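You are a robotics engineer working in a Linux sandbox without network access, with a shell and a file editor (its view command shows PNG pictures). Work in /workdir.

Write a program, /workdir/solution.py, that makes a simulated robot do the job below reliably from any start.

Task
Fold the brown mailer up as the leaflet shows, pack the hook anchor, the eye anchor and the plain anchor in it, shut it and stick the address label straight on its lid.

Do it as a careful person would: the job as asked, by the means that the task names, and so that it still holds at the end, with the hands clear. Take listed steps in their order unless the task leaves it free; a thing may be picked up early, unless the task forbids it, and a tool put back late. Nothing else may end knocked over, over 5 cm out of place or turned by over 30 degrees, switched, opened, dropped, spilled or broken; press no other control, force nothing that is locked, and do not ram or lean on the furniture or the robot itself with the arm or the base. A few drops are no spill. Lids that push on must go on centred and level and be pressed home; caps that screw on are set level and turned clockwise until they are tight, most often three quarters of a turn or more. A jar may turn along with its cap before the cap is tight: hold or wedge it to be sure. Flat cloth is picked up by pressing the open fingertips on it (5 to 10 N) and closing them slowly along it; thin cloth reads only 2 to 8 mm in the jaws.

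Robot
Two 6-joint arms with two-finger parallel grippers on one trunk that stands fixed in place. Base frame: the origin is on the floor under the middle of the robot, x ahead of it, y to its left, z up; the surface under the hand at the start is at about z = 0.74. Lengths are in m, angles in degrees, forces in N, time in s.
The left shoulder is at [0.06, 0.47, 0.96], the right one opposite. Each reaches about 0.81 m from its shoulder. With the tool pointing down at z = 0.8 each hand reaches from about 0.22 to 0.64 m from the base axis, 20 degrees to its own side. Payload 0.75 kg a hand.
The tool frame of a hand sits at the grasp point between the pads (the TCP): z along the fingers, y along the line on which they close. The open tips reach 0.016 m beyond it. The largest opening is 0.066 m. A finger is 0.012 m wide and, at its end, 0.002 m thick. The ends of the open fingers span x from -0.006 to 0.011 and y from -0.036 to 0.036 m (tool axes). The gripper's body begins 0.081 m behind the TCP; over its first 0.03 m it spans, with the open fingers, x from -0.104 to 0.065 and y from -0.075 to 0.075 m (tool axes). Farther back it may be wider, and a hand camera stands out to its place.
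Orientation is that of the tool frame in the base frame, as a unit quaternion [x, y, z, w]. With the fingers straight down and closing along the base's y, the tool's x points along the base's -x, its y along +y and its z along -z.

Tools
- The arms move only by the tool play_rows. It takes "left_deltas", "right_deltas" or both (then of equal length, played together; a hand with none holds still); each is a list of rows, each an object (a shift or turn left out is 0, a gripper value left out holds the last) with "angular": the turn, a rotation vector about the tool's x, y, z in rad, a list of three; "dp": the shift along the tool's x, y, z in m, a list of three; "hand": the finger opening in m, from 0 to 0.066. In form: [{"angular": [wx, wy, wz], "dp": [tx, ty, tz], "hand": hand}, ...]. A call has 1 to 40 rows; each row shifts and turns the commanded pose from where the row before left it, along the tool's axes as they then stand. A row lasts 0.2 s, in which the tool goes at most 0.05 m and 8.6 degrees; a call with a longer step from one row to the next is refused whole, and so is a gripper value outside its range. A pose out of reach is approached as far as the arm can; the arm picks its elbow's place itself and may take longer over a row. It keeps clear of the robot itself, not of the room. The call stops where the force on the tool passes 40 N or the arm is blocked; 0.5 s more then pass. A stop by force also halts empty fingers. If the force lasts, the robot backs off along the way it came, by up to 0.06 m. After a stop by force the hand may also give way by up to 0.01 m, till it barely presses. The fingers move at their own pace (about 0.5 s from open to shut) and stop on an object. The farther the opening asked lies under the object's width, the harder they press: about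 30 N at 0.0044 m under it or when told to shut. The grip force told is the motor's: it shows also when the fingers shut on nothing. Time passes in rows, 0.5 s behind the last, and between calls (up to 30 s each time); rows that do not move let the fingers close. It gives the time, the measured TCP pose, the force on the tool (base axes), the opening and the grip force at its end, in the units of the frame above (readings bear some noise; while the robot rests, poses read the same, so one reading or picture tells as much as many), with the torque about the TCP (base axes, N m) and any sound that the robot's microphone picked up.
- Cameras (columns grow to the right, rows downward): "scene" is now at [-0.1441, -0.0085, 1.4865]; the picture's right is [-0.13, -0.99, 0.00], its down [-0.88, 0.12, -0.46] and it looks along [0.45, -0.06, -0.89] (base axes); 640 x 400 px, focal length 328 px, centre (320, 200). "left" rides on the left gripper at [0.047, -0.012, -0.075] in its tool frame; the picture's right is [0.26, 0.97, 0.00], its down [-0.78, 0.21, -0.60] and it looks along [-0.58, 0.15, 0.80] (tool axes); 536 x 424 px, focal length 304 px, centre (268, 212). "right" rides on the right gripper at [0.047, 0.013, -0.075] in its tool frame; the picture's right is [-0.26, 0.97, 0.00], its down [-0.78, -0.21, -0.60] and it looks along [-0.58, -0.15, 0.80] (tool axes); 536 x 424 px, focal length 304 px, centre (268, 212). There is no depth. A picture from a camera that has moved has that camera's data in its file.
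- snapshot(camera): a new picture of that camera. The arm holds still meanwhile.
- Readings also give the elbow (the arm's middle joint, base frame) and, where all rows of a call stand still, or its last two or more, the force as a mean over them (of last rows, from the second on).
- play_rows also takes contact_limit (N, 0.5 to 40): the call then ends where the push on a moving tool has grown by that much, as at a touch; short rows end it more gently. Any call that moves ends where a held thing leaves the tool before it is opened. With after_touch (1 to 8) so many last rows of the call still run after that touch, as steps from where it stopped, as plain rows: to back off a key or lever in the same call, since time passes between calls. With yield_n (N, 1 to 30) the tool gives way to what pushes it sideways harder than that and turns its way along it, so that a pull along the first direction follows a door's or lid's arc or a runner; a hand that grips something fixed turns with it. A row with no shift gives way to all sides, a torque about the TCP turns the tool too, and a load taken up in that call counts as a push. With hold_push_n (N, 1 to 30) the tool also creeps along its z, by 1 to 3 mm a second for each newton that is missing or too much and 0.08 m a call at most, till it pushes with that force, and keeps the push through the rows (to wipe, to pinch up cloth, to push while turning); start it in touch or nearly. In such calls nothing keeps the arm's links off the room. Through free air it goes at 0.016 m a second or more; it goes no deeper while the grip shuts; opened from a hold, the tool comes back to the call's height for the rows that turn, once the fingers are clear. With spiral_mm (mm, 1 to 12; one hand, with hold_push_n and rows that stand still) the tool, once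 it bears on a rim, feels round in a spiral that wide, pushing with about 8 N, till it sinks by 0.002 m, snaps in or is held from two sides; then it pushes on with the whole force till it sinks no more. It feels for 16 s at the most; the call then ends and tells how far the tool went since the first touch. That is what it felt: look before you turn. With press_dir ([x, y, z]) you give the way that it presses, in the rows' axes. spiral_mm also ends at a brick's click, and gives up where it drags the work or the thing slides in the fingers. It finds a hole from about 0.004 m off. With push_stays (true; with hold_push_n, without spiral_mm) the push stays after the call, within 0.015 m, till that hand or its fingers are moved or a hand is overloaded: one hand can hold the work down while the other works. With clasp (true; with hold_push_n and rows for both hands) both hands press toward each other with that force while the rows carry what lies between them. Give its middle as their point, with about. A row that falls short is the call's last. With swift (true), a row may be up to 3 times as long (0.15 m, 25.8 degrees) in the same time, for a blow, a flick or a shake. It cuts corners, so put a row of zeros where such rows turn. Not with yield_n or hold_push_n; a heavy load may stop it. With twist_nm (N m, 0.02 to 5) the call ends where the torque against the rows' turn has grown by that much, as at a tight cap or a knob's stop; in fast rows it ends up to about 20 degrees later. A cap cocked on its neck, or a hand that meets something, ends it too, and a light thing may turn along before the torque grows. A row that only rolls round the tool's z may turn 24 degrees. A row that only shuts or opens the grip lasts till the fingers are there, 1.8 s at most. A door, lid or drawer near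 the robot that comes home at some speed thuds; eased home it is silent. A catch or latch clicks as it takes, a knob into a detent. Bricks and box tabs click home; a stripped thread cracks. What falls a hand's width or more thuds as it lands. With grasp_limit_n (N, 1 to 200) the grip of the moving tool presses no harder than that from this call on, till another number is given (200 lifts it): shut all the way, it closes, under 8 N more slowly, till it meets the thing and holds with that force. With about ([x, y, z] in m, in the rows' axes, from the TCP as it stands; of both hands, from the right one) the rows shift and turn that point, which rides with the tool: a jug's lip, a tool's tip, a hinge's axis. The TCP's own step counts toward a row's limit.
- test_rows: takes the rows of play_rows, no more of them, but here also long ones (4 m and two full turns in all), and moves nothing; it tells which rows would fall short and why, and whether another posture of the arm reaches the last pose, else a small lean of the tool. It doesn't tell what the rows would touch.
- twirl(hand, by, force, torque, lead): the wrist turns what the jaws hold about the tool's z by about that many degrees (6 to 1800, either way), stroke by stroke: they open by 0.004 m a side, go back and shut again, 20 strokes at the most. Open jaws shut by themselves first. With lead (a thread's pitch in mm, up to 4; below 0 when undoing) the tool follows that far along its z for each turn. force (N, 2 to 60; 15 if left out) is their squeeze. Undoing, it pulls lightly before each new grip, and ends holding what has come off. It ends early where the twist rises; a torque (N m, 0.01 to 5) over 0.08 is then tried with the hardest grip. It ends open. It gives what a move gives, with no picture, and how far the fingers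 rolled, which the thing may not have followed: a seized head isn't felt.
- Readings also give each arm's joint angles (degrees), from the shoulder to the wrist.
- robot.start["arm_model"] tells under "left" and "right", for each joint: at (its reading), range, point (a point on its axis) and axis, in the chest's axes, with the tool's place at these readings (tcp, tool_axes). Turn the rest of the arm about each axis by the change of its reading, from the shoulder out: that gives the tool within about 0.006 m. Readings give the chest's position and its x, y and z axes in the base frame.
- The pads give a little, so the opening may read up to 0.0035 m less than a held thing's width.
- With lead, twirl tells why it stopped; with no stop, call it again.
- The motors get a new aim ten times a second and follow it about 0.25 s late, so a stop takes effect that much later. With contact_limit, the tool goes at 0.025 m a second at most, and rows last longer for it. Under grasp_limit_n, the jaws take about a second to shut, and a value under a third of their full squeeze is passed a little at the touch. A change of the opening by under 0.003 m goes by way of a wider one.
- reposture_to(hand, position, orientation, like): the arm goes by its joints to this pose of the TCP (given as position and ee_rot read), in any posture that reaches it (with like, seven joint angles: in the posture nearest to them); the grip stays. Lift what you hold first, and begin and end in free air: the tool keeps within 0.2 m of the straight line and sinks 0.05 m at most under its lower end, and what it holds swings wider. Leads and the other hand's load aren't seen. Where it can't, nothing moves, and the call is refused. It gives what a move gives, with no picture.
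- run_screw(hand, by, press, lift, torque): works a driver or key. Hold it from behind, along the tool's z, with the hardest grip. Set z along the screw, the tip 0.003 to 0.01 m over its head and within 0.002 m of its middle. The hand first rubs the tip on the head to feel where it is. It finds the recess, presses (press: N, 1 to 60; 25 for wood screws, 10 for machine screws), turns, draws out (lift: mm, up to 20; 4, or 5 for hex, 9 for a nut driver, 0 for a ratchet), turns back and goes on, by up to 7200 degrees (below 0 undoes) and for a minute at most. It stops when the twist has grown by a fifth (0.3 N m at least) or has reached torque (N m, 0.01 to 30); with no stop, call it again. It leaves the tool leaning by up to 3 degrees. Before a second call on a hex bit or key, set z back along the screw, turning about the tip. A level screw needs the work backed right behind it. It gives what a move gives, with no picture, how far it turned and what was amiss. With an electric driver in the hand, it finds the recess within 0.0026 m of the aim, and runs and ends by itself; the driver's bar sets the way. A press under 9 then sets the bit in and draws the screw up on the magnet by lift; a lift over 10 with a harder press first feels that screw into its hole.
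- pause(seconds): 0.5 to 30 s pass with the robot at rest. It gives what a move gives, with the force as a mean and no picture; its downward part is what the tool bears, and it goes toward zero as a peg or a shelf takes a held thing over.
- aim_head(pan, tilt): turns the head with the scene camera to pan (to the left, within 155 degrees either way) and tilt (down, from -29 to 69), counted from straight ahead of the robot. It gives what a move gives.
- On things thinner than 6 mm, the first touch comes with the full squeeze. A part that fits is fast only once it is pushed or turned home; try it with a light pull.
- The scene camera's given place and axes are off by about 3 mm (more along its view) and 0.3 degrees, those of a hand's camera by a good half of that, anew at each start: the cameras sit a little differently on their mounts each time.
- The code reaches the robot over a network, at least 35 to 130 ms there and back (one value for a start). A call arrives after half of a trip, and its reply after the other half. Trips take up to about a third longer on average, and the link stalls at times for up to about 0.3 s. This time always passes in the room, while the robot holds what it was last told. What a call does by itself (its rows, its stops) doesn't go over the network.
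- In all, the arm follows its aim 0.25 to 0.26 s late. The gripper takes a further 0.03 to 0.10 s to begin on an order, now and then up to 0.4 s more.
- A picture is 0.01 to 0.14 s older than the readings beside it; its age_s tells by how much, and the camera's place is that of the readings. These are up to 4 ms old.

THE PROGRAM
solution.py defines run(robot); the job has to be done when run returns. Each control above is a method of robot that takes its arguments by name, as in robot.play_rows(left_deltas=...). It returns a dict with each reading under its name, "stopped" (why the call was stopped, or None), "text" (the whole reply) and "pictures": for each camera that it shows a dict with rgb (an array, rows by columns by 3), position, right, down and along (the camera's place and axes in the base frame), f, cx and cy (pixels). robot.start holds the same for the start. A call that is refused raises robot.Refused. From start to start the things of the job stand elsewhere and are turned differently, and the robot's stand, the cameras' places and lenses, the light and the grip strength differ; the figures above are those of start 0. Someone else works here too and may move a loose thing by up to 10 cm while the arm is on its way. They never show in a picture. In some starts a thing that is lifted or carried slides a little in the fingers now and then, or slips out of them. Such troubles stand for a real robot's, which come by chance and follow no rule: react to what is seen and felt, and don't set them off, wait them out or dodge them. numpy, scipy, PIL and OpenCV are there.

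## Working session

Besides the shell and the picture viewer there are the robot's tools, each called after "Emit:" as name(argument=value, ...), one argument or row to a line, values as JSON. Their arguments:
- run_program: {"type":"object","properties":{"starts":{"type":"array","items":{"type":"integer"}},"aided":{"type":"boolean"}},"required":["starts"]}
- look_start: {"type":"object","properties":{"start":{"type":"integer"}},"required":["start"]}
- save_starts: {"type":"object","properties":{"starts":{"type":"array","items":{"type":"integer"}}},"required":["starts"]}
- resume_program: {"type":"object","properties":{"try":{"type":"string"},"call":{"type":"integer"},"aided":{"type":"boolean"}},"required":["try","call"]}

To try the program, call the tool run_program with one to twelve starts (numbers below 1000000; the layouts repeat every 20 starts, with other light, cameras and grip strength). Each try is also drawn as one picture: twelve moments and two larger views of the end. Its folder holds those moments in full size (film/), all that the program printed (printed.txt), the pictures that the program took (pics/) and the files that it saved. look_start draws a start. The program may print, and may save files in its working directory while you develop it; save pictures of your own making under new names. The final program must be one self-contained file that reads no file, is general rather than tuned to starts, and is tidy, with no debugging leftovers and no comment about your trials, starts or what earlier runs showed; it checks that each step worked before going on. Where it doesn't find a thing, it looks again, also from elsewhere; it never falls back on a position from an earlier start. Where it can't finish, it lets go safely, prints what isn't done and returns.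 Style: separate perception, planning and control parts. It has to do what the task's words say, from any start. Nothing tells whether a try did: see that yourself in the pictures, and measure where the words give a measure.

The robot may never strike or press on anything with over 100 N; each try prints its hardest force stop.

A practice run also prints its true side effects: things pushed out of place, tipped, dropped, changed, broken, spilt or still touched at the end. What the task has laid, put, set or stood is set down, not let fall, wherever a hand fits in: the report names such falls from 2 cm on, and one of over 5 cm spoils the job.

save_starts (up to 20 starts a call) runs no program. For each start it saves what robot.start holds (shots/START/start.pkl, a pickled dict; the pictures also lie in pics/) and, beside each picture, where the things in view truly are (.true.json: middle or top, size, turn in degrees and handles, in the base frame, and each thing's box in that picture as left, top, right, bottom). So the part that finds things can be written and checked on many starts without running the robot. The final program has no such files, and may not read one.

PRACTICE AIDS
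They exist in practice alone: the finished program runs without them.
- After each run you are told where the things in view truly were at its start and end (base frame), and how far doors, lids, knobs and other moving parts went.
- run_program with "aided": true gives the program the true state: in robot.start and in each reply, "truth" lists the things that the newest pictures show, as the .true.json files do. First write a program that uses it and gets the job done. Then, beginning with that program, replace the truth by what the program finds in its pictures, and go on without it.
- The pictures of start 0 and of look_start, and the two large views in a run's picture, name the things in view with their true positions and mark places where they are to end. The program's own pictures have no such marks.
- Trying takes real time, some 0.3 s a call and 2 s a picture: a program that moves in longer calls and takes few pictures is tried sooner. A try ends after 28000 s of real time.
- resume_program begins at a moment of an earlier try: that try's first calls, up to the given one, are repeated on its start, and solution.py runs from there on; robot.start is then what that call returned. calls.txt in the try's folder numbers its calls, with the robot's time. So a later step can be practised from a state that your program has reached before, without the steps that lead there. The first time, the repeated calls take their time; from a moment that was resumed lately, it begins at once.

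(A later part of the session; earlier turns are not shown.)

```bash
cd /workdir; cat src/b_things.py; cat src/c_control.py
```

```text
# ======================================================================================
# Perception: the tray, the anchors and the label
# ======================================================================================

def ramp(x, low, high):
    return np.clip((x - low) / (high - low), 0, 1).astype(np.float32)


class Colours:
    """How much each pixel looks like one material or another, with the wood as reference."""

    def __init__(self, view):
        log = np.log(cv2.GaussianBlur(view.rgb, (0, 0), 0.6) + 6)
        warmth, green, light = log @ [1, 0, -1], log @ [-0.65, 1, -0.35], log @ [0, 1, 0]
        wood = (warmth > 0.2) & (warmth < 0.85) & (light > np.log(70)) & (np.abs(green) < 0.08)
        wood = wood if wood.any() else light > 0
        warmth, green, light = (x - np.median(x[wood]) for x in (warmth, green, light))
        neutral = ramp(-warmth, 0.15, 0.35) * (1 - ramp(-warmth, 1.1, 1.3))
        self.orange = ramp(warmth, 0.25, 0.45) * ramp(-green, 0.02, 0.07)
        self.brass = ramp(green, -0.09, 0.1) * ramp(warmth, -0.3, -0.1) * ramp(light, -1.8, -1.4)
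        self.silver = neutral * ramp(light, -0.85, -0.55)
        self.white = neutral * ramp(light, -0.15, 0.15)
        self.dark = neutral * ramp(-light, 0.2, 0.5)


def block(x, y, x0, x1, half):
    return (x > x0) & (x < x1) & (np.abs(y) < half)


def bolt(x, y):
    """An anchor without ring, about the point where it is gripped; its head lies along x."""
    return block(x, y, -GRIP, 34, 7) | block(x, y, 34, 45, 10) | block(x, y, 45, 55, 5)


def ringed_bolt(x, y):
    return bolt(x, y) | (np.abs(np.hypot(x - 72, y) - 14.5) < 4)


def label(x, y):
    """The label about its middle; its free end on the feeder lies along -x."""
    return block(x, y, -40, 40, 27.5)


def feeder_top(x, y):
    return block(x, y, -16, 102, 60)


# `cradled` is how an anchor lies in the tray, from the level of the tray's rim.
Anchor = namedtuple('Anchor', 'name metal shape length cradled')
TIP_UP = Pose(3.5 * Z, turn(V, 8))
ANCHORS = (Anchor('hook', 'brass', ringed_bolt, 116, TIP_UP),
           Anchor('eye', 'silver', ringed_bolt, 116, TIP_UP),
           Anchor('plain', 'silver', bolt, 80, WORLD))
GRIP = 26.0             # from an anchor's tip to where it is gripped, between the cradle's posts
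ANCHOR_WIDTH = 8, 17     # what the jaws read on an anchor; on a post they read more
FEEDER_TOP, TRAY_RIM = 75.0, 16.0


def pattern(shape, step, ground=None):
    """Weights on a grid: 1 in all on a shape, -1 in all on its ground or else around it."""
    cells = np.arange(-round(120 / step), round(120 / step) + 1) * step
    x, y = np.meshgrid(cells, cells, indexing='ij')
    on = shape(x, y)
    distance = ndimage.distance_transform_edt(~on) * step
    off = ground(x, y) & ~on if ground else (distance > 0) & (distance < 7)
    weights = on / on.sum() - off / off.sum()
    rows, columns = (np.flatnonzero(weights.any(axis)) for axis in (1, 0))
    return (weights[rows[0]:rows[-1] + 1, columns[0]:columns[-1] + 1].astype(np.float32),
            cells[[rows[0], columns[0]]])


def match(view, evidence, weights, around, reach, turns, step):
    """The best fit of a pattern in the plane of `around`, and its score."""
    weights, corner = weights
    slack, best = int(reach / step), (-np.inf, around)
    cells = [corner[k] + step * np.arange(-slack, weights.shape[k] + slack) for k in (0, 1)]
    grid = np.stack(np.meshgrid(*cells, [0], indexing='ij'), -1)[:, :, 0]
    for angle in turns:
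        frame = around @ planar(0, 0, angle)
        image = view.sample(evidence, view.project(frame(grid)), 0)
        _, score, _, (j, i) = cv2.minMaxLoc(cv2.matchTemplate(image, weights, cv2.TM_CCORR))
        if score > best[0]:
            best = score, Pose(frame(step * vec(i - slack, j - slack, 0)), frame.R)
    return best


def spot(view, evidence, shape, around, reach, spin, ground=None):
    """Finds a flat shape within `reach` mm and `spin` degrees of a pose: (score, pose)."""
    _, rough = match(view, evidence, pattern(shape, 3, ground), around, reach,
                     np.arange(-spin, spin + 1, 6), 3)
    return match(view, evidence, pattern(shape, 0.75, ground), rough, 5, np.arange(-6, 6.1, 0.75), 0.75)


def find_tray(view):
    """The block that the tray takes up."""
    orange = cv2.morphologyEx((Colours(view).orange > 0.5).astype(np.uint8), cv2.MORPH_CLOSE,
                              np.ones((5, 5)))
    outlines, _ = cv2.findContours(orange, cv2.RETR_EXTERNAL, cv2.CHAIN_APPROX_SIMPLE)
    if not outlines:
        return None
    corners = view.cast(max(outlines, key=cv2.contourArea)[:, 0], TABLE + 12)[:, :2]
    middle, size, yaw = cv2.minAreaRect(corners.astype(np.float32))
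    if min(size) < 140 or max(size) > 280:
        return None
    return Block(on_table(*middle, yaw), vec(*size) / 2, TRAY_RIM)


def find_feeder(view):
    """The pose of the label on its feeder."""
    colours = Colours(view)
    score, pose = spot(view, colours.white - colours.dark, label, on_table(420, 0, 0, FEEDER_TOP),
                       450, 180, feeder_top)
    return pose if score > 1.2 else None


def find_anchor(view, anchor, around, reach, shun=()):
    """How sure an anchor is, and its pose: on the level of `around`, not in a shunned block."""
    evidence = getattr(Colours(view), anchor.metal)
    width = int(42 * view.f / np.linalg.norm(around.p - view.pose.p))
    evidence = cv2.morphologyEx(evidence, cv2.MORPH_TOPHAT, np.ones((width, width)))
    points = view.cast(np.indices(evidence.shape)[::-1].transpose(1, 2, 0), around.p[2])
    allowed = np.linalg.norm(points - around.p, axis=2) < reach + 92
    for place in shun:
        allowed &= place.distance(points) > 0
    score, pose = spot(view, evidence * allowed, anchor.shape, around, reach, 180)
    return score, spot(view, evidence, bolt, pose, 3, 6)[1]


def find_label(view, planes, reach, spin):
    """The label's pose in the one of these planes where it fits best; None if in none."""
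    white = Colours(view).white
    score, pose = max((spot(view, white, label, plane, reach, spin) for plane in planes),
                      key=lambda found: found[0])
    return pose if score > 0.55 else None


# ======================================================================================
# Control
# ======================================================================================

class Failed(Exception):
    """A step of the job could not be done."""


JOINT_LAG = vec(0.40, 0.60, 0.58, 0.25, 0.2, 0.4)       # degrees lost to friction
JOINT_LEAD = vec(0, -0.8, -0.45, 0, 0, 0)               # degrees that make up for the usual sag


class Arm:
    """What is known of one arm; makes the rows that bring it to true poses."""

    def __init__(self, side, reading):
        self.side, self.name = side, HAND[side]
        self.offsets = np.zeros(6)      # true joint angles less the read ones
        self.bias = JOINT_LEAD          # commanded joint angles less the read ones, at rest
        self.update(reading)
        self.gap = min(self.width, OPEN)
        self.resync()
        self.unsure = False             # whether its command is only guessed

    def update(self, reading):
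        name = self.name
        self.read = Pose(1000 * vec(*reading[name + '_position']),
                         Rotation.from_quat(reading[name + '_ee_rot']).as_matrix())
        self.width = 1000 * reading[name + '_width']
        self.felt = vec(*reading[name + '_ft_force'])
        q = np.delete(reading[name + '_joint angles'], 2)
        J = jacobian(self.side, q) * np.pi / 180
        self.q = q + np.linalg.pinv(J) @ (self.read(TIP) - forward(self.side, q).p)

    def aim(self, q):
        """The command under which the joints come to rest at these readings."""
        return forward(self.side, q + self.bias) @ Pose(-TIP, np.eye(3))

    def resync(self):
        """After a stop, the arm has sagged from the pose that it took as its command."""
        self.command = self.aim(self.q)
        self.goal, self.q_goal = self.pose, self.q
        self.slack, self.force, self.unsure = np.zeros(6), np.zeros(3), True

    def is_off(self, shift, spin):
        """Whether the hand rests more than so many mm or degrees from its goal."""
        error = self.goal.inv @ self.pose
        return np.linalg.norm(error.p) > shift or np.degrees(np.linalg.norm(rotvec(error.R))) > spin

    def calibrate(self, offsets):
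        self.offsets = offsets
        self.goal = forward(self.side, self.q_goal + offsets)

    @property
    def pose(self):
        return forward(self.side, self.q + self.offsets)

    def row_to(self, goal, gap, force):
        q = inverse(self.side, goal, self.q_goal)
        if not allowed(q):
            raise Failed(f'a pose is out of the {self.name} arm\'s reach')
        q = q - self.offsets
        self.slack = np.clip(self.slack + (q - self.q_goal) / 0.08, -1, 1)
        if force.any() and np.allclose(q, self.q_goal):
            self.slack *= 0.3
        command = self.aim(q + JOINT_LAG * self.slack + give(self.side, q, force))
        step = self.command.inv @ command
        shift, spin = at_most(step.p, 49), at_most(rotvec(step.R), np.radians(8.5))
        self.command = self.command @ Pose(shift, from_rotvec(spin))
        self.goal, self.q_goal, self.gap, self.force = goal, q, gap, force
        return {'dp': (shift / 1000).tolist(), 'angular': spin.tolist(), 'hand': float(np.clip(gap / 1000, 0, 0.066))}

    def learn(self):
        """Leads the joints by what they still lack, and takes up their friction that way."""
        if not self.force.any():
            lack = self.q_goal - self.q
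            self.bias = np.clip(self.bias + 0.7 * np.clip(lack, -2, 2), -4, 4)
            self.slack = np.where(np.abs(lack) > 0.2 * JOINT_LAG, np.sign(lack), self.slack)


class Arms:
    """Moves the hands along way points given in a frame of choice."""

    SPEED, TURN_RATE, FORCE_RATE, MOST_ROWS = 35.0, 6.5, 6.0, 40
    LEAST_GAP_CHANGE = 3.2

    def __init__(self, robot):
        self.robot = robot
        self.arm = {side: Arm(side, robot.start) for side in HAND}
        self.frame = WORLD
        self.clicks = 0

    def at(self, side):
        """Where the fingertips are, by the readings."""
        return self.frame.inv @ self.arm[side].pose

    def goal(self, side):
        return self.frame.inv @ self.arm[side].goal

    def take(self, reply):
        for arm in self.arm.values():
            arm.update(reply)
        self.clicks += reply['text'].count('click')
        return reply

    def wait(self, seconds):
        self.take(self.robot.pause(seconds=seconds))

    def spelled_out(self, side, ways, count):
        """`count` way points with nothing left out, in the base frame."""
        arm, frame = self.arm[side], self.frame
        path = [Way(*arm.goal, arm.gap, None, arm.force)]
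        for way in (list(ways) + [Way()] * count)[:count]:
            last = path[-1]
            path.append(Way(last.p if way.p is None else frame(way.p),
                            last.R if way.R is None else frame.R @ way.R,
                            last.gap if way.gap is None else way.gap, way.speed or self.SPEED,
                            last.force if way.force is None else frame.R @ way.force))
        return path[1:]

    def rows(self, legs):
        """The rows that bring each hand to its next way point, all in the same time."""
        starts, count = {}, 1
        for side, way in legs.items():
            arm = self.arm[side]
            spin = rotvec(arm.goal.R.T @ way.R)
            starts[side] = arm.goal, spin, arm.gap, arm.force
            count = max(count, np.linalg.norm(way.p - arm.goal.p) / way.speed,
                        np.degrees(np.linalg.norm(spin)) / self.TURN_RATE,
                        np.linalg.norm(way.force - arm.force) / self.FORCE_RATE)
        rows = []
        for share in steps(0, 1, 1 / (count - 1e-6)):
            rows.append({})
            for side, (pose, spin, gap, force) in starts.items():
                way = legs[side]
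                goal = Pose(pose.p + share * (way.p - pose.p), pose.R @ from_rotvec(share * spin))
                jumps = max(abs(way.gap - gap) // self.LEAST_GAP_CHANGE, 1)
                rows[-1][side] = self.arm[side].row_to(
                    goal, gap + round(share * jumps) / jumps * (way.gap - gap),
                    force + share * (way.force - force))
        return rows

    def send(self, legs, **options):
        """Plays the legs. Gives None, or why they were stopped and in which leg.

        A row that falls short ends a call; the rows after it follow in the next."""
        before = {side: copy(arm) for side, arm in self.arm.items()}
        try:
            rows = [(index, row) for index, leg in enumerate(legs) for row in self.rows(leg)]
        except Failed:
            self.arm = before
            raise
        while rows:
            batch = rows[:self.MOST_ROWS]
            deltas = {HAND[side] + '_deltas': [row[side] for _, row in batch] for side in legs[0]}
            reply = self.take(self.robot.play_rows(**deltas, **options))
            if reply['stopped']:
                number = re.search(r'row (\d+)', reply['stopped'])
                index, row = batch[min(int(number[1]) if number else 1, len(batch)) - 1]
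                for side, arm in self.arm.items():
                    arm.resync()
                    arm.gap = 1000 * row[side]['hand'] if side in row else arm.gap
                return reply['stopped'], index
            short = re.search(r'as far as the arm can: row (\d+)', reply['text'])
            for side in legs[0]:
                self.arm[side].unsure |= bool(short)
            rows = rows[int(short[1]) if short else len(batch):]
        return None

    def home_in(self, ways):
        """Makes up for rows that the robot has cut short, with hands that are in free air."""
        off = {side: way for side, way in ways.items() if self.arm[side].is_off(12, 4)}
        for side in off:
            self.arm[side].resync()
        if off and self.send([{side: way._replace(speed=12) for side, way in off.items()}]):
            return False
        for side in ways:
            self.arm[side].learn()
        return not any(self.arm[side].is_off(12, 4) for side in ways)

    def play(self, paths, learn=False, carrying=False, **options):
        """Plays way points for one or both hands together. Tells whether all were played.

        Card that slides out from between the fingers stops a call; that is played on."""
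        count = max(map(len, paths.values()))
        pressing = [side for side, arm in self.arm.items() if arm.force.any()]
        full = {side: self.spelled_out(side, paths.get(side, ()), count)
                for side in {*paths, *pressing}}
        sides, first = list(paths), 0
        for _ in range(8):
            stop = self.send([{side: full[side][i] for side in sides} for i in range(first, count)],
                             **options)
            if stop is None:
                return not learn or self.home_in({side: full[side][-1] for side in paths})
            if carrying or 'left the tool' not in stop[0]:
                break
            sides, first = list(full), first + stop[1]
        return False

    def move(self, side, *ways, **options):
        return self.play({side: ways}, **options)

    def reposture(self, side, q):
        """Goes by the joints to these true joint angles."""
        arm = self.arm[side]
        tcp = forward(side, q - arm.offsets) @ Pose(-TIP, np.eye(3))
        self.take(self.robot.reposture_to(
            hand=arm.name, position=(tcp.p / 1000).tolist(),
            orientation=Rotation.from_matrix(tcp.R).as_quat().tolist(),
            like=np.insert(q - arm.offsets, 2, 0).tolist()))
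        arm.bias = JOINT_LEAD
        arm.resync()
        arm.command, arm.unsure = tcp, False

    def turn_over(self, side, q):
        """Goes to these joint angles at once, or in two swings if one would be too wide."""
        try:
            self.reposture(side, q)
        except self.robot.Refused:
            halfway = (self.arm[side].q + q) / 2
            halfway[4] = np.copysign(max(abs(halfway[4]), 15), halfway[4])
            self.reposture(side, halfway)
            self.reposture(side, q)

    def can_go(self, side, *poses, wrist=None):
        """Whether a hand can go straight through poses, ending with this bend of the wrist."""
        arm = self.arm[side]
        q = follow(side, arm.q_goal + arm.offsets, [arm.goal] + [self.frame @ pose for pose in poses])
        return q is not None and wrist in (None, np.sign(q[4]))
```

```bash
cd /workdir; sed -n 1,330p src/c_plan.py
```

```text
# ======================================================================================
# Planning: the hands' manoeuvres
# ======================================================================================

# A way point of the fingertips' midpoint; what is left out stays as it was. Speed is in
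# mm a row, and force is what the tips are to exert there.
Way = namedtuple('Way', 'p R gap speed force', defaults=(None,) * 5)

# A manoeuvre of one hand, with the sign of its wrist's bend: the ways to where it looks,
# from there close to the work, of the work itself and away from it.
Plan = namedtuple('Plan', 'side wrist hover near work leave', defaults=((),) * 3)

OPEN = 66.0
LET_UP = Way(force=0 * Z)


def still(rows):
    return [Way()] * rows


def backed(pose, distance):
    """Where the fingertips are when drawn back along the fingers."""
    return pose.p - distance * pose.R[:, 2]


def outward(side, tilt, roll, azimuth=0):
    """A hand that leans out to its own side, or by the azimuth toward the robot."""
    away = cos(azimuth) * side * V - sin(azimuth) * U
    return turn(np.cross(Z, away), tilt) @ turn(Z, side * roll) @ tool(Z, side * U)


def astride(side, tilt, pitch=0):
    """A hand that closes across a side wall, with its housing away from the lid."""
    return turn(V, pitch) @ tool(lean(side * V, tilt), -V)


def plan_park(side):
    """Out of the scene camera's view, in the base frame."""
    return Plan(side, 1, [Way(vec(330, side * 420, 1000), tool(Z, V), OPEN, force=0 * Z)])


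def plan_views(side):
    """Looks at the flat blank from three ways, by which the arm's joints are gauged."""
    views = (((-10, 130, 110), (0, 0.25, 1), V), ((10, 120, 70), (0.25, 0.7, 1), side * U),
             ((45, 130, 85), (0, 0.5, 1), V))
    flip = vec(1, side, 1)
    return [Plan(side, 1, [Way(flip * p, tool(flip * back, closing), OPEN)]) for p, back, closing in views]


def plan_inspections(side):
    """Looks at one side of the mailer from several ways."""
    return [Plan(side, 1, [Way(vec(u, side * v, z), outward(side, tilt, 0), OPEN)])
            for u, v, z, tilt in ((0, 175, 140, 20), (20, 200, 220, 30), (-30, 210, 130, 5))]


def plan_hold(side, u, v, tilt, closing=-V):
    """Holds the card down with the shut fingertips."""
    R = tool(lean(side * V, tilt), closing)
    return Plan(side, 1, [Way(vec(u, v, 95), R, OPEN)], [Way(vec(u, v, 70), gap=0), Way(vec(u, v, 20))],
                [Way(vec(u, v, 5), speed=5), Way(force=-18 * Z)],
                [LET_UP, Way(vec(u, v, 70), speed=20), Way(vec(u, v, 95), gap=OPEN)])


def plan_side_hold(side):
    """The other hand holds the base down while a side is worked on."""
    return {RIGHT: plan_hold(LEFT, -13, 42, 25), LEFT: plan_hold(RIGHT, -13, -35, 20)}[side]


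def plan_nip(side, u, edge, angle, closing, tilt):
    """Bends up a flat edge: one fingertip stands on the card, the other presses on its rim."""
    out, heel, start = side * V, vec(u, side * (edge - 61), CARD), -2.6

    def way(bend, span, height=0, **more):
        R = turn(np.cross(out, Z), bend)
        return Way(heel + R @ out * span / 2 + height * Z, R @ tool(lean(-U, tilt), closing), **more)

    return Plan(
        side, 1, [way(start, OPEN, 70, gap=OPEN), way(start, OPEN, 18)], [way(start, OPEN, 8)],
        [way(start, OPEN, 1, speed=3), Way(force=-15 * Z), way(start, 61, gap=52), *still(3),
         *[way(bend, 60.5) for bend in steps(start, angle, 3)], *still(20)],
        [Way(gap=OPEN), Way(), LET_UP, way(angle, 70, 22, speed=8), way(angle / 2, 62, 75)])


def plan_ear_nip(end):
    return plan_nip(RIGHT, 80 * end, 148, 28, V, 10 if end == BACK else 0)


def plan_side_nip(side):
    return plan_nip(side, -6, INNER_END, 38, -V, 10)


# A wall's angle, its ear's, and the slant of the hand on the ear, while the wall is raised.
WALL_STATIONS = {
    FRONT: [(15, 45, 15), (30, 44, 25), (50, 32, 35), (70, 20, 45), (90, -4, 55), (110, -20, 55),
            (130, -28, 55), (156, -28, 55)],
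    BACK: [(20, 42, 35), (35, 30, 35), (50, 18, 35), (70, 5, 35), (90, 0, 35), (110, -5, 35),
           (130, -15, 35), (145, -23, 35), (161, -33, 35)]}


EAR_GRIPS = {FRONT: (-80, 23), BACK: (80, 23)}     # u, and the way from the ear's crease
WALL_PUSH = {FRONT: 0, BACK: 5}
WALL_WAIT = {FRONT: 6, BACK: 20}


def ear_grip(end, wall, ear, slant):
    place, (u, radius) = folded(('ear', end, RIGHT), {WALLS[end]: wall, ('ear', end, RIGHT): ear}), EAR_GRIPS[end]
    return place @ Pose(vec(u, -EAR_V - radius, CARD / 2), tool(end * sin(slant) * U - cos(slant) * V, Z))


def plan_ear_scoop(end, bend=12):
    """Slips a finger under a wall's bent-up right ear, lifts the ear and pinches it."""
    first, gap, low = WALL_STATIONS[end][0], 36, 26 * sin(min(bend, 15))
    R, (u, depth) = ear_grip(end, first[0] + (5 if end == BACK else 0), 45, first[2]).R, EAR_GRIPS[end]

    def way(angle, radius, height=0, **more):
        finger = turn(-U, angle) @ vec(0, -radius, height) + vec(u, -EAR_V, CARD / 2)
        return Way(finger + R[:, 1] * gap / 2, R, **more)

    return Plan(
        RIGHT, -end, [way(0, 65, 90, gap=gap), way(0, 65, 16)], [way(0, 65, low + 2)],
        [way(0, 62, low, speed=3), way(0, 48, low, speed=3),
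         *[way(angle, radius, -1.5, speed=6) for angle, radius in ((15, 45), (30, 38), (45, depth + 1))],
         Way(ear_grip(end, 0, 48, 0).p, gap=4, speed=4), Way(*ear_grip(end, *first), 0, 4), *still(2)])


def plan_ear_pinch(end, wall, ear):
    """Pinches the right ear of a wall that is already part of the way up."""
    grip = ear_grip(end, wall, ear, np.interp(wall, (45, 70), (70, 45)))
    return Plan(RIGHT, -end, [Way(backed(grip, 60) + 30 * Z, grip.R, OPEN), Way(backed(grip, 55))],
                [Way(backed(grip, 35), gap=36)], [Way(grip.p, speed=8), Way(gap=0), *still(2)])


def plan_wall(end, start=15):
    """Swings a wall by its pinched ear so far over that it springs back to upright."""
    slant = WALL_STATIONS[end][-1][2]
    push = WALL_PUSH[end] * turn(V, -end * 150) @ Z
    ways = [Way(*ear_grip(end, *station), speed=4, force=push * (station[0] > 120))
            for station in WALL_STATIONS[end] if station[0] > min(start + 10, 80)]
    back = [Way(*ear_grip(end, wall, ear, slant), speed=6) for wall, ear in ((130, -20), (110, -10), (90, 0))]
    return Plan(RIGHT, -end, [ways[0]._replace(gap=0)], ways[:2], ways[2:],
                [LET_UP, Way(gap=14), Way(), *back, Way(gap=30), Way(), Way(backed(back[-1], 50), speed=10)])


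def plan_ear(end, side):
    """Sweeps an ear into the box with the shut fingers, far enough for it to stay across."""
    angles = (-15, 30, 60, 90, 125, 150)
    table = {FRONT: ((5, 0, -5, -10, -10, -10), (40, 40, 40, 38, 35, 35), (24, 13, 6, 5, 6, 6)),
             BACK: ((0, 0, 10, 10, 20, 25), (45, 45, 45, 45, 50, 50), (22, 11, 7, 5, 3, 4))}[end]

    def way(angle, speed):
        azimuth, tilt, behind = (np.interp(angle, angles, row) for row in table)
        swung = turn(Z, side * end * angle) @ vec(end * behind, side * 44, 16)
        return Way(vec(end * WALL_U, side * EAR_V, 0) + swung, outward(side, tilt, -60, azimuth),
                   speed=speed)

    start, out = way(-18, 9), side * V
    back = [way(angle, 15) for angle in (125, 100, 75, 60)]
    return Plan(
        side, -1, [Way(start.p + 30 * out + 80 * Z, start.R, 0), Way(start.p + 30 * out + 25 * Z)],
        [Way(start.p + 12 * out + 8 * Z), Way(start.p)],
        [way(angle, 9) for angle in (0, 15, 30, 45, 60, 75, 90, 108, 125, 138, 150)],
        back + [Way(back[-1].p + 35 * out + 40 * Z), *plan_ear_view(side).hover])


def plan_ear_view(side):
    return Plan(side, -1, [Way(vec(0, side * 190, 90), outward(side, 43, -60), OPEN)])


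def plan_erect(side):
    """Pushes both walls upright from behind, so that their ears sink below the side's top."""
    def way(u, v, z, speed=None):
        return Way(vec(u, side * v, z), speed=speed)

    return Plan(
        side, -1, [Way(vec(-85, side * 170, 110), outward(side, 45, -60), 0)], [],
        [way(-88, 125, 65), way(-85, 86, 40, 15), way(-62, 86, 40, 4), Way(), way(-78, 90, 42, 8),
         way(-80, 165, 90), way(0, 195, 125), way(135, 175, 115), way(125, 118, 110),
         way(56, 118, 112, 8), Way(), way(90, 125, 112, 8), way(90, 190, 120)])


GRIP_U = -8             # where along a side wall it is handled


def finger_way(side, v, z, R, gap, speed=None, inner=False):
    """The way that puts the outer, or the inner, fingertip at a place across a side."""
    return Way(vec(GRIP_U, side * v, z) + (-1 if inner else 1) * side * R[:, 1] * gap / 2, R, gap, speed)


def plan_side_scoop(side):
    """Slips a finger under a side's bent-up end and stands the whole side up."""
    R = astride(side, 33)

    def way(angle, radius, speed):
        return finger_way(side, SIDE_V + radius * cos(angle) + 1.5 * sin(angle),
                          1.5 + radius * sin(angle) - 1.5 * cos(angle), R, OPEN, speed)

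    return Plan(
        side, -1, [finger_way(side, 230, z, R, OPEN) for z in (70, 25)],
        [finger_way(side, 228, 4, R, OPEN, 10)],
        [finger_way(side, 208, 4, R, OPEN, 4), way(8, 108, 6), way(15, 108, 6),
         *[way(angle, 106, 10) for angle in (25, 35, 45, 55, 65, 75, 83, 90)], *still(20)],
        [way(75, 106, 15), way(60, 106, 15), way(45, 106, 15), way(42, 135, 15)])


def plan_side_roll(side, outer=39, top=0, inner=15):
    """Rolls a side, which stands at these angles, over the ears and down inside."""
    def way(v, z, tilt, gap, speed=6):
        R = outward(side, tilt, np.interp(v, (110, 190), (-90, -70)))
        return finger_way(side, v, z, R, gap, speed, inner=True)

    def behind(angle):
        """A finger behind the inner panel, or behind the outer one if the side is curled."""
        places = fold({('outer', side): angle, ('top', side): top, ('inner', side): inner})
        if top + inner > 60:
            _, v, z = places['outer', side](vec(0, side * (SIDE_V + 44), -1))
            return finger_way(side, side * v, z, outward(side, 40, -72), OPEN, 8)
        _, v, z = places['inner', side](vec(0, side * (INNER_V + 38), -4))
        return way(side * v, z, 25, 52, 10)

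    # The inner fingertip's place, the hand's tilt and the gap, by how far the side is curled.
    curling = {20: (83, 98, 25, 52), 45: (68, 88, 25, 52), 60: (58, 76, 25, 54), 90: (50, 62, 25, 57),
               110: (51, 45, 21, 54), 135: (55, 28, 16, 50), 145: (62, 19, 12, 43), 160: (76, 22, 8, 28),
               175: (89, 30, 5, 12)}
    start = behind(outer - 12)
    return Plan(
        side, 1, [way(190, 140, 15, OPEN, 20), way(200, 110, 20, OPEN, 20)],
        [start._replace(p=start.p + 40 * Z + 28 * side * V, speed=20), start],
        [*map(behind, steps(outer - 12, 90, 12)),
         *[way(*station) for curl, station in curling.items() if curl > min(top + inner, 80)],
         Way(vec(GRIP_U, side * 95, 30), astride(side, 5), 0), *still(2)],
        [way(76, 35, 8, 34)._replace(force=0 * Z), way(48, 50, 21, OPEN, 10), way(45, 95, 25, OPEN, 10),
         *plan_inspections(side)[0].hover])


def plan_side_lock(side, force):
    """Pinches a rolled side and rocks the hand, which wipes the tabs down into their slots."""
    return Plan(
        side, 1, [Way(vec(GRIP_U, side * 95, 33), astride(side, 6), 13, 6)], [],
        [Way(gap=0), *still(3), Way(force=-force * Z), Way(R=astride(side, 0)), Way(R=astride(side, -7)),
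         Way()],
        [Way(gap=14, force=0 * Z), Way(R=astride(side, 0), gap=26),
         Way(vec(GRIP_U, side * 95, 90), speed=15), *plan_inspections(side)[0].hover])


def plan_seat(side):
    """Presses a rolled side wall down on its top."""
    return Plan(side, 1, [Way(vec(GRIP_U, side * 95, 90), astride(side, 8), OPEN)],
                [Way(vec(GRIP_U, side * 92, 70), astride(side, 5), 3), Way()],
                [Way(vec(GRIP_U, side * 91, 61), speed=4), Way(force=-26 * Z), Way()],
                [LET_UP, Way(vec(GRIP_U, side * 95, 110))])


def plan_carry(side, path):
    """Pinches a rolled side wall and slides the mailer through poses in its own frame."""
    grip = Pose(vec(GRIP_U, side * 95, 34), astride(side, 0))
    return Plan(side, 1, [Way(grip.p + 56 * Z, grip.R, OPEN)],
                [Way(grip.p + 36 * Z, gap=26), Way(grip.p, speed=15)],
                [Way(gap=0), *still(2), *[Way(*pose @ grip, speed=12) for pose in path], Way()],
                [Way(gap=26), Way(), Way(path[-1](grip.p + 56 * Z), speed=15)])


def plan_drag(side, press, path):
    """Presses on the card at a pose and slides the mailer through poses in its own frame."""
    points = [pose(press.p) for pose in [WORLD, *path]]
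    ways = [Way(b, speed=8, force=-7 * Z + 3.5 * at_most(b - a, 1)) for a, b in zip(points, points[1:])]
    return Plan(side, 1, [Way(press.p + 90 * Z, press.R, OPEN)],
                [Way(press.p + 60 * Z, gap=0), Way(press.p + 12 * Z)],
                [Way(press.p, speed=4), Way(force=-7 * Z), *ways, Way(), Way(force=-7 * Z)],
                [LET_UP, Way(points[-1] + 90 * Z, speed=20)])


def plan_pick(R, height, along=0):
    """Grips an anchor, in its own frame, whose axis lies at this height."""
    grip, back = vec(along, 0, max(height - 6, 3.5)), -R[:, 2]
    return Plan(RIGHT, 1, [Way(vec(30, 0, 100) + 30 * R[:, 0], R, OPEN)],
                [Way(grip + 35 * back, gap=36), Way(grip + 14 * back, speed=10)],
                [Way(gap=36), Way(grip, speed=4), Way(gap=0), *still(2)],
                [Way(grip + 20 * Z, speed=8), Way(grip + 80 * Z)])


# Where each anchor's middle is laid (toward the lid, and toward its head), and how far the
# hand leans from the lid for it.
BERTHS = {'hook': (29, 8, 26), 'eye': (-12, 8, 2), 'plain': (8, -25, 15)}


def plan_put(anchor, closing, head):
    """Lays an anchor in the box, with its head toward the side `head`."""
    u, v, tilt = BERTHS[anchor.name]
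    R, p = tool(lean(-U, tilt), closing), vec(u, head * (v + GRIP - anchor.length / 2), 8)
    back = -R[:, 2]
    return Plan(RIGHT, 1, [Way(vec(-25, -260, 90), R), Way(vec(-25, -170, 90)), Way(p + 85 * back),
                           Way(p + 30 * back, speed=15)],
                [Way(p + 10 * back, speed=8)], [Way(p, speed=3), Way()],
                [Way(gap=24), Way(), Way(p + 40 * back, speed=10), Way(p + 95 * back),
                 Way(vec(-25, -170, 100)), Way(vec(-25, -260, 110))])


def plan_put_back(pick):
    """Sets an anchor down again where it was picked."""
    grip, R = pick.work[0].p, pick.hover[0].R
    return Plan(RIGHT, 1, [Way(grip + 80 * Z, R)], [Way(grip + 20 * Z)], [Way(grip, speed=4), Way()],
                [Way(gap=36), Way(), Way(grip - 60 * R[:, 2], speed=10)])


def plan_peek():
    """Looks down into the open mailer."""
    return Plan(RIGHT, 1, [Way(vec(-25, -170, 150), tool(lean(-U, 10), -V), OPEN), Way(vec(-10, -12, 150))],
                leave=[Way(vec(-25, -200, 150))])


def lid_angles(tilt, wings=0, flap=0):
    """Crease angles with the lid tilted from upright toward shut."""
    back = np.interp(tilt, (-30, -6, 5), (60, 84, 90))
    return {'back': back, 'lid': tilt + 90 - back, 'flap': flap,
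            ('wing', LEFT): wings, ('wing', RIGHT): wings}


def plan_wing_bend(side, tilt):
    """Pinches a wing of the lid and bends it in; the two hands take turns at going far."""
    def grip(angle):
        return folded(('wing', side), lid_angles(tilt, angle)) @ Pose(
            vec(LID_U + 72, side * (WING_V + 28), CARD / 2), tool(cos(25) * U + sin(25) * side * V, -side * Z))

    angles = {LEFT: (20, 45, 50, 50, 50, 50, 85, 116, 116, 85, 58),
              RIGHT: (20, 50, 85, 116, 116, 85, 58, 58, 58, 58, 58)}[side]
    start = grip(0)
    return Plan(side, 1, [Way(backed(start, 60) + 20 * side * V, start.R, OPEN)],
                [Way(backed(start, 40), gap=40), Way(start.p, speed=15)],
```

```bash
cd /workdir; sed -n 331,626p src/c_plan.py
```

```text
                [Way(gap=0), *still(2), Way(force=-6 * Z), *[Way(*grip(a), speed=5) for a in angles]],
                [Way(gap=30, force=0 * Z), Way(), Way(backed(grip(58), 50), speed=15),
                 Way(vec(20, side * 200, 220), outward(side, 30, 0))])


def plan_flap(tilt):
    """Pinches the tuck flap and bends it, but no more than leaves it the spring that holds
    the lid shut."""
    def grip(angle):
        return folded('flap', lid_angles(tilt, 0, angle)) @ Pose(
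            vec(FLAP_U + 24, -40, CARD / 2), tool(cos(25) * U - sin(25) * V, Z))

    start = grip(0)
    return Plan(RIGHT, 1, [Way(vec(40, -130, 240), start.R, OPEN), Way(backed(start, 42))],
                [Way(start.p, gap=40, speed=15)],
                [Way(gap=0), *still(2), Way(force=-7 * Z),
                 *[Way(*grip(a), speed=5) for a in steps(0, 108, 15)], *still(20)],
                [*[Way(*grip(a), speed=8) for a in (90, 75, 58)], Way(gap=30, force=0 * Z), Way(),
                 Way(backed(grip(58), 45), speed=15), Way(backed(grip(58), 45) - 150 * V)])


def plan_wing_squeeze(side, tilt):
    """Squeezes a bent wing flat against the lid, so that it springs back to just past square."""
    def way(angle):
        places = fold(lid_angles(tilt, angle))
        point = places['lid'].inv(places['wing', side](vec(LID_U + 56, side * (WING_V + 34), -1)))
        gap = point[2] + np.interp(angle, (110, 150), (13, 2))
        hand = Pose(point - gap / 2 * Z, tool(cos(62) * U + sin(62) * side * V, -side * Z))
        return Way(*places['lid'] @ hand, gap, 5)

    start = way(55)
    return Plan(side, 1, [Way(vec(40, side * 180, 200), outward(side, 40, 0), OPEN),
                          Way(backed(start, 45), start.R)],
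                [Way(backed(start, 15), gap=start.gap, speed=10)],
                [*map(way, (55, 65, 80, 95, 110, 130, 150, 165)), Way(gap=4), *still(15)],
                [*map(way, (150, 130, 110, 90)), Way(backed(way(90), 40), speed=15),
                 Way(vec(20, side * 210, 200), outward(side, 30, 0))])


TUCK = 114      # how far the flap is bent in to pass inside the front wall


def over_lid(pitch):
    """A hand that closes along the lid, and leans toward the front by pitch."""
    return turn(V, -pitch) @ tool(lean(-V, 18), -U)


def cage(tilt, flap, radius):
    """One fingertip behind the lid, the other on the flap at a radius from its crease."""
    pitch = np.interp(tilt, (25, 35, 62, 66), (-4, 0, 22, 24))
    gap = (radius * sin(flap) + 2) / cos(tilt - pitch) + np.interp(flap, (60, 86, 106), (20, 12, -3))
    point = folded('flap', lid_angles(tilt, 0, flap))(vec(FLAP_U + radius, -10, 0))
    return Way(point - over_lid(pitch)[:, 1] * (gap / 2 + 1), over_lid(pitch), gap, 5)


def plan_lower(tilt, flap):
    """Swings the lid most of the way down, and bends the flap in meanwhile."""
    caged = np.clip(tilt - 3, 35, 52)
    start, *bend = [cage(np.interp(angle, (flap, 106), (tilt, caged)), angle,
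                         np.interp(angle, (95, 106), (31, 36))) for angle in (flap, *steps(flap, 106, 12))]
    return Plan(RIGHT, 1, [Way(vec(50, -150, 225), over_lid(0), OPEN)],
                [start._replace(p=backed(start, 20), speed=25)],
                [start, *bend, cage(max(caged, 45), TUCK - 2, 42), cage(53, TUCK, 42)])


def plan_shut():
    """Leads the flap of the lowered lid in behind the front wall, and presses the lid home."""
    def press(tilt, pitch, gap):
        point = folded('lid', lid_angles(tilt))(vec(FLAP_U - 32, -10, 0))
        return Way(point + over_lid(pitch)[:, 1] * (gap / 2 + 1), over_lid(pitch), gap, 4)

    end = press(90, 0, 60)
    return Plan(RIGHT, 1, [cage(53, TUCK, 42)], [],
                [cage(62, TUCK, 42), cage(66, TUCK - 1, 39), cage(71, 108, 32), press(73, 5, 48),
                 press(76, 0, 60), press(82, 0, 60), end, Way(force=-10 * Z), Way()],
                [LET_UP, Way(end.p + 15 * Z, speed=4), Way(end.p + 50 * Z), Way(vec(-20, -190, 150))])


LID_TOP = 59.5
LABEL_SPOT = planar(0, -20)
LABEL_DIP, LABEL_AHEAD = 37, 27     # how a peeled label hangs, and its middle from the fingertips
SHOWN = vec(-14, -20, 125)          # where the fingertips hold it to be looked at


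def dipping(angle):
    """A hand that points along x and down, and closes from above and below."""
    return tool(sin(angle) * Z - cos(angle) * U, -Z)


def plan_peel():
    """Pinches the label's free end, in the label's frame, and peels it up off the feeder."""
    return Plan(LEFT, -1, [Way(vec(-44, 0, 90), dipping(33), OPEN), Way(vec(-48, 0, 30))],
                [Way(vec(-43, 0, 16), gap=30, speed=10), Way(vec(-42, 0, 0), speed=8)],
                [Way(vec(-29, 0, 0), speed=5), Way(gap=0), *still(2)],
                [Way(vec(x, 0, z), speed=5) for x, z in ((-30, 12), (-36, 28), (-46, 48), (-60, 70))])


def plan_unpeel():
    """Lays the label back on its feeder."""
    peel = plan_peel()
    return Plan(LEFT, -1, [Way(peel.leave[-1].p + 15 * Z, dipping(33))], peel.leave[::-1], peel.work[:1],
                [Way(gap=30), Way(), Way(vec(-55, 0, 5), speed=5), Way(vec(-60, 0, 70))])


def plan_show():
    """The left hand holds the label over the lid, and the right hand's camera looks at it."""
    return (Plan(LEFT, -1, [Way(SHOWN + vec(0, 170, 15), dipping(32)), Way(SHOWN)]),
            Plan(RIGHT, 1, [Way(vec(35, -55, 175), outward(RIGHT, 12, 0), OPEN)]))


def plan_lay(held):
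    """Lays the label on the lid far end first; `held` is how it lies off in the fingers."""
    site = LABEL_SPOT @ held.inv
    R = site.R @ dipping(32)
    path = [site(vec(u, 0, z)) for u, z in ((-14, 110), (-14, 99), (-20, 88), (-24, 77), (-26, 67))]
    end = path[-1] - 4 * R[:, 1]
    return Plan(LEFT, -1, [Way(path[0] + 12 * Z, R)], [Way(path[0], speed=6)],
                [Way(p, speed=3) for p in path[1:]],
                [Way(end, gap=8), Way(), Way(end - 15 * site.R[:, 0], speed=3),
                 Way(end - 28 * site.R[:, 0] + 8 * Z, speed=3), Way(vec(-45, 60, 140)), Way(vec(-30, 200, 160))])


def dab(u, force):
    return [LET_UP, Way(vec(u, 0, LID_TOP + 6), speed=10), Way(vec(u, 0, LID_TOP), speed=4),
            Way(force=-force * Z), Way()]


def lifted(u):
    return [LET_UP, Way(vec(u, 0, LID_TOP + 7), speed=7)]


def placed(ways, site):
    return [way if way.p is None else way._replace(p=site(way.p)) for way in ways]


def plan_tack():
    """Presses the laid part of the label on, and holds it while the other hand lets go."""
    parts = ([Way(vec(35, -50, 120), outward(RIGHT, 38, 0, -15), 0)], [Way(vec(25, 0, 75), speed=15)],
             dab(25, 8) + lifted(25) + dab(2, 10), lifted(2) + [Way(vec(10, -20, 100))])
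    return Plan(RIGHT, 1, *[placed(ways, LABEL_SPOT) for ways in parts])


def plan_smooth(site):
    """Presses the label on all over, from its far end."""
    work = []
    for gap in (10, 38):
        for u in steps(44, -35, 10):
            work += [Way(gap=gap), *dab(u, 11), *lifted(u)]
    parts = [Way(vec(35, 0, 100), astride(RIGHT, 0), 10)], [Way(vec(35, 0, 70), speed=15)], work
    return Plan(RIGHT, 1, *[placed(ways, site) for ways in parts], [Way(site(vec(-35, 0, 110)))])


# ======================================================================================
# Planning: where on the table the mailer is worked on
# ======================================================================================

MOUNTING_PLATE = Block(on_table(0, 0), vec(180, 700), 90)       # the robot's own
JOINT_MARGIN = vec(3, 4, 18, 7, 6, 7)


def stations(plan):
    """The fingertips' poses, gaps and forces along a plan."""
    last, result = Way(gap=0, force=0 * Z), []
    for way in (*plan.hover, *plan.near, *plan.work, *plan.leave):
        last = Way(*(old if new is None else new for old, new in zip(last, way)))
        if way.p is not None or way.R is not None or way.force is not None:
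            result.append((Pose(last.p, last.R), last.gap, last.force))
    return result


def poses_of(plan, frame=WORLD):
    return [frame @ pose for pose, _, _ in stations(plan)]


def reachable(side, wrist, poses, margin=JOINT_MARGIN):
    q = postures(side, poses[0]).get(wrist)
    return allowed(q, margin) and follow(side, q, poses, margin) is not None


def within_reach(plan, frame, slack=0):
    """Whether the arm can follow a plan, and is never told to push into its own stand."""
    if not reachable(plan.side, plan.wrist, poses_of(plan, frame), JOINT_MARGIN - slack):
        return False
    for pose, gap, force in stations(plan):
        q = postures(plan.side, frame @ pose)[plan.wrist]
        command = forward(plan.side, q + give(plan.side, q, frame.R @ force))
        if MOUNTING_PLATE.distance(command(hand_points(gap))).min() < 5 - 2 * slack:
            return False
    return True


def swept(plans):
    """Points that the hands pass through."""
    return np.vstack([pose(hand_points(gap)) for plan in plans for pose, gap, _ in stations(plan)])


def card_points(angles):
    places = fold(angles)
    return np.vstack([places[name](np.linspace(a, b, 2 + int(np.linalg.norm(b - a) / 15)))
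                      for name in NAMES for a, b, _ in MARKS[name]])


def clearance(points, obstacles):
    return min(obstacle.distance(points).min() for obstacle in obstacles)


def choose_site(here, wish, angles, plans, obstacles, tolerance):
    """A place near the wished one with room and reach for the plans; None if here will do."""
    card, hands = card_points(angles), swept(plans)
    hands = hands[(hands[:, 2] < 105) & (np.linalg.norm(hands[:, :2], axis=1) > 110)]
    hands = np.vstack([np.unique(np.round(hands / 3) * 3, axis=0), 0 * Z])

    def detour(site):
        return np.sum(np.r_[(site.p - wish.p)[:2] / (30, 45), wrap(site.yaw - wish.yaw) / 10] ** 2)

    def crowding(site):
        room = min(clearance(site(card), obstacles),
                   clearance(site(hands), [*obstacles, MOUNTING_PLATE]))
        return (max(16 - room, 0) / 4) ** 2

    def fits(site, slack=0):
        return all(within_reach(plan, site, slack) for plan in plans)

    best, least = None, 30
    if fits(here, min(tolerance / 3, 2.5)):
        least = crowding(here) + detour(here) / 2 - tolerance
    sites = [on_table(wish.p[0] + x, wish.p[1] + y, wish.yaw + yaw) for x in range(-48, 49, 12)
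             for y in range(-72, 73, 12) for yaw in range(-20, 21, 5)]
    for site in sorted(sites, key=detour):
        if detour(site) >= least:
            break
        cost = detour(site) + crowding(site)
        if cost < least and fits(site):
            best, least = site, cost
    return best


def choose_route(start, goal, angles, obstacles):
    """Poses by which the mailer slides to the goal: straight, or by a place to turn at."""
    card = card_points(angles)
    middle = planar(*(card.min(0) + card.max(0))[:2] * 0.3)

    def route(*via):
        poses = [pose @ middle for pose in (start, *via, goal)]
        return [pose @ middle.inv for pose in in_steps(poses, 25, 6)]

    def room(poses):
        return min(clearance(pose(card), obstacles) for pose in poses)

    enough = min(room([start, goal]) - 2, 8)
    if room(route()) >= enough:
        return route()
    pivots = [goal.p + vec(x, y, 0) for x in range(-30, 61, 30) for y in range(-90, 61, 30)]
    routes = [route(Pose(p, start.R), Pose(p, goal.R)) for p in pivots]
    return max(routes, key=lambda poses: min(room(poses), enough) - 0.1 * len(poses))


def choose_presses(route, obstacles):
    """Where the hands press the flat blank to drag it, and how much of a route they can go."""
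    spots = [vec(u, side * v, CARD) for side in HAND for u, v in (
        (0, 135), (0, 190), (-82, 120), (82, 120), (-85, 40), (85, 40), (170, 40), (175, 110))]
    upright, hand = tool(Z, V), hand_points(0)

    def fine(side, p):
        return (275 < p[0] < 520 and clearance(Pose(p, upright)(hand), obstacles) > 0
                and allowed(postures(side, Pose(p, upright)).get(1), JOINT_MARGIN))

    tracks = [np.array([pose(spot) for pose in route]) for spot in spots]
    fines = {side: np.array([[fine(side, p) for p in track] for track in tracks]) for side in HAND}
    options = []
    for a, b in product(range(len(spots)), repeat=2):
        good = fines[LEFT][a] & fines[RIGHT][b] & ((tracks[a] - tracks[b])[:, 1] > 185)
        count, span = np.cumprod(good).sum(), np.linalg.norm(spots[a] - spots[b])
        if span > 230:
            options.append((count, -abs(span - 280), a, b))
    count, _, a, b = max(options)
    R = route[0].R.T @ upright
    return {LEFT: Pose(spots[a], R), RIGHT: Pose(spots[b], R)}, route[:count]


def choose_packing(anchor, place, height, mailer, angles):
    """The plans to pick an anchor from its place and to lay it in the mailer, or None."""
    card = mailer(card_points(angles))
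    card = card[card[:, 2] > TABLE + 30]
    inward = np.sign(place.R[:, 1] @ (shoulder(RIGHT) - place.p)) * V
    options = []
    for tilt, closing, turned in product((0, 12, 24), (V, -V), (-U, U)):
        R = tool(lean(inward, tilt), closing)
        pick = plan_pick(R, height)
        put = plan_put(anchor, turned, np.sign(V @ tool(Z, turned) @ R.T @ U))
        hand, entry = place(swept([pick])), poses_of(put, mailer)[0]
        room = min(cdist(hand, card).min(), MOUNTING_PLATE.distance(hand).min() + 15)
        spin = np.degrees(np.linalg.norm(rotvec((place.R @ R).T @ entry.R)))
        if reachable(RIGHT, 1, poses_of(pick, place) + poses_of(put, mailer)):
            options.append((max(35 - room, 0) + tilt / 3 + spin / 30, len(options), (pick, put)))
    return min(options)[2] if options else None
```

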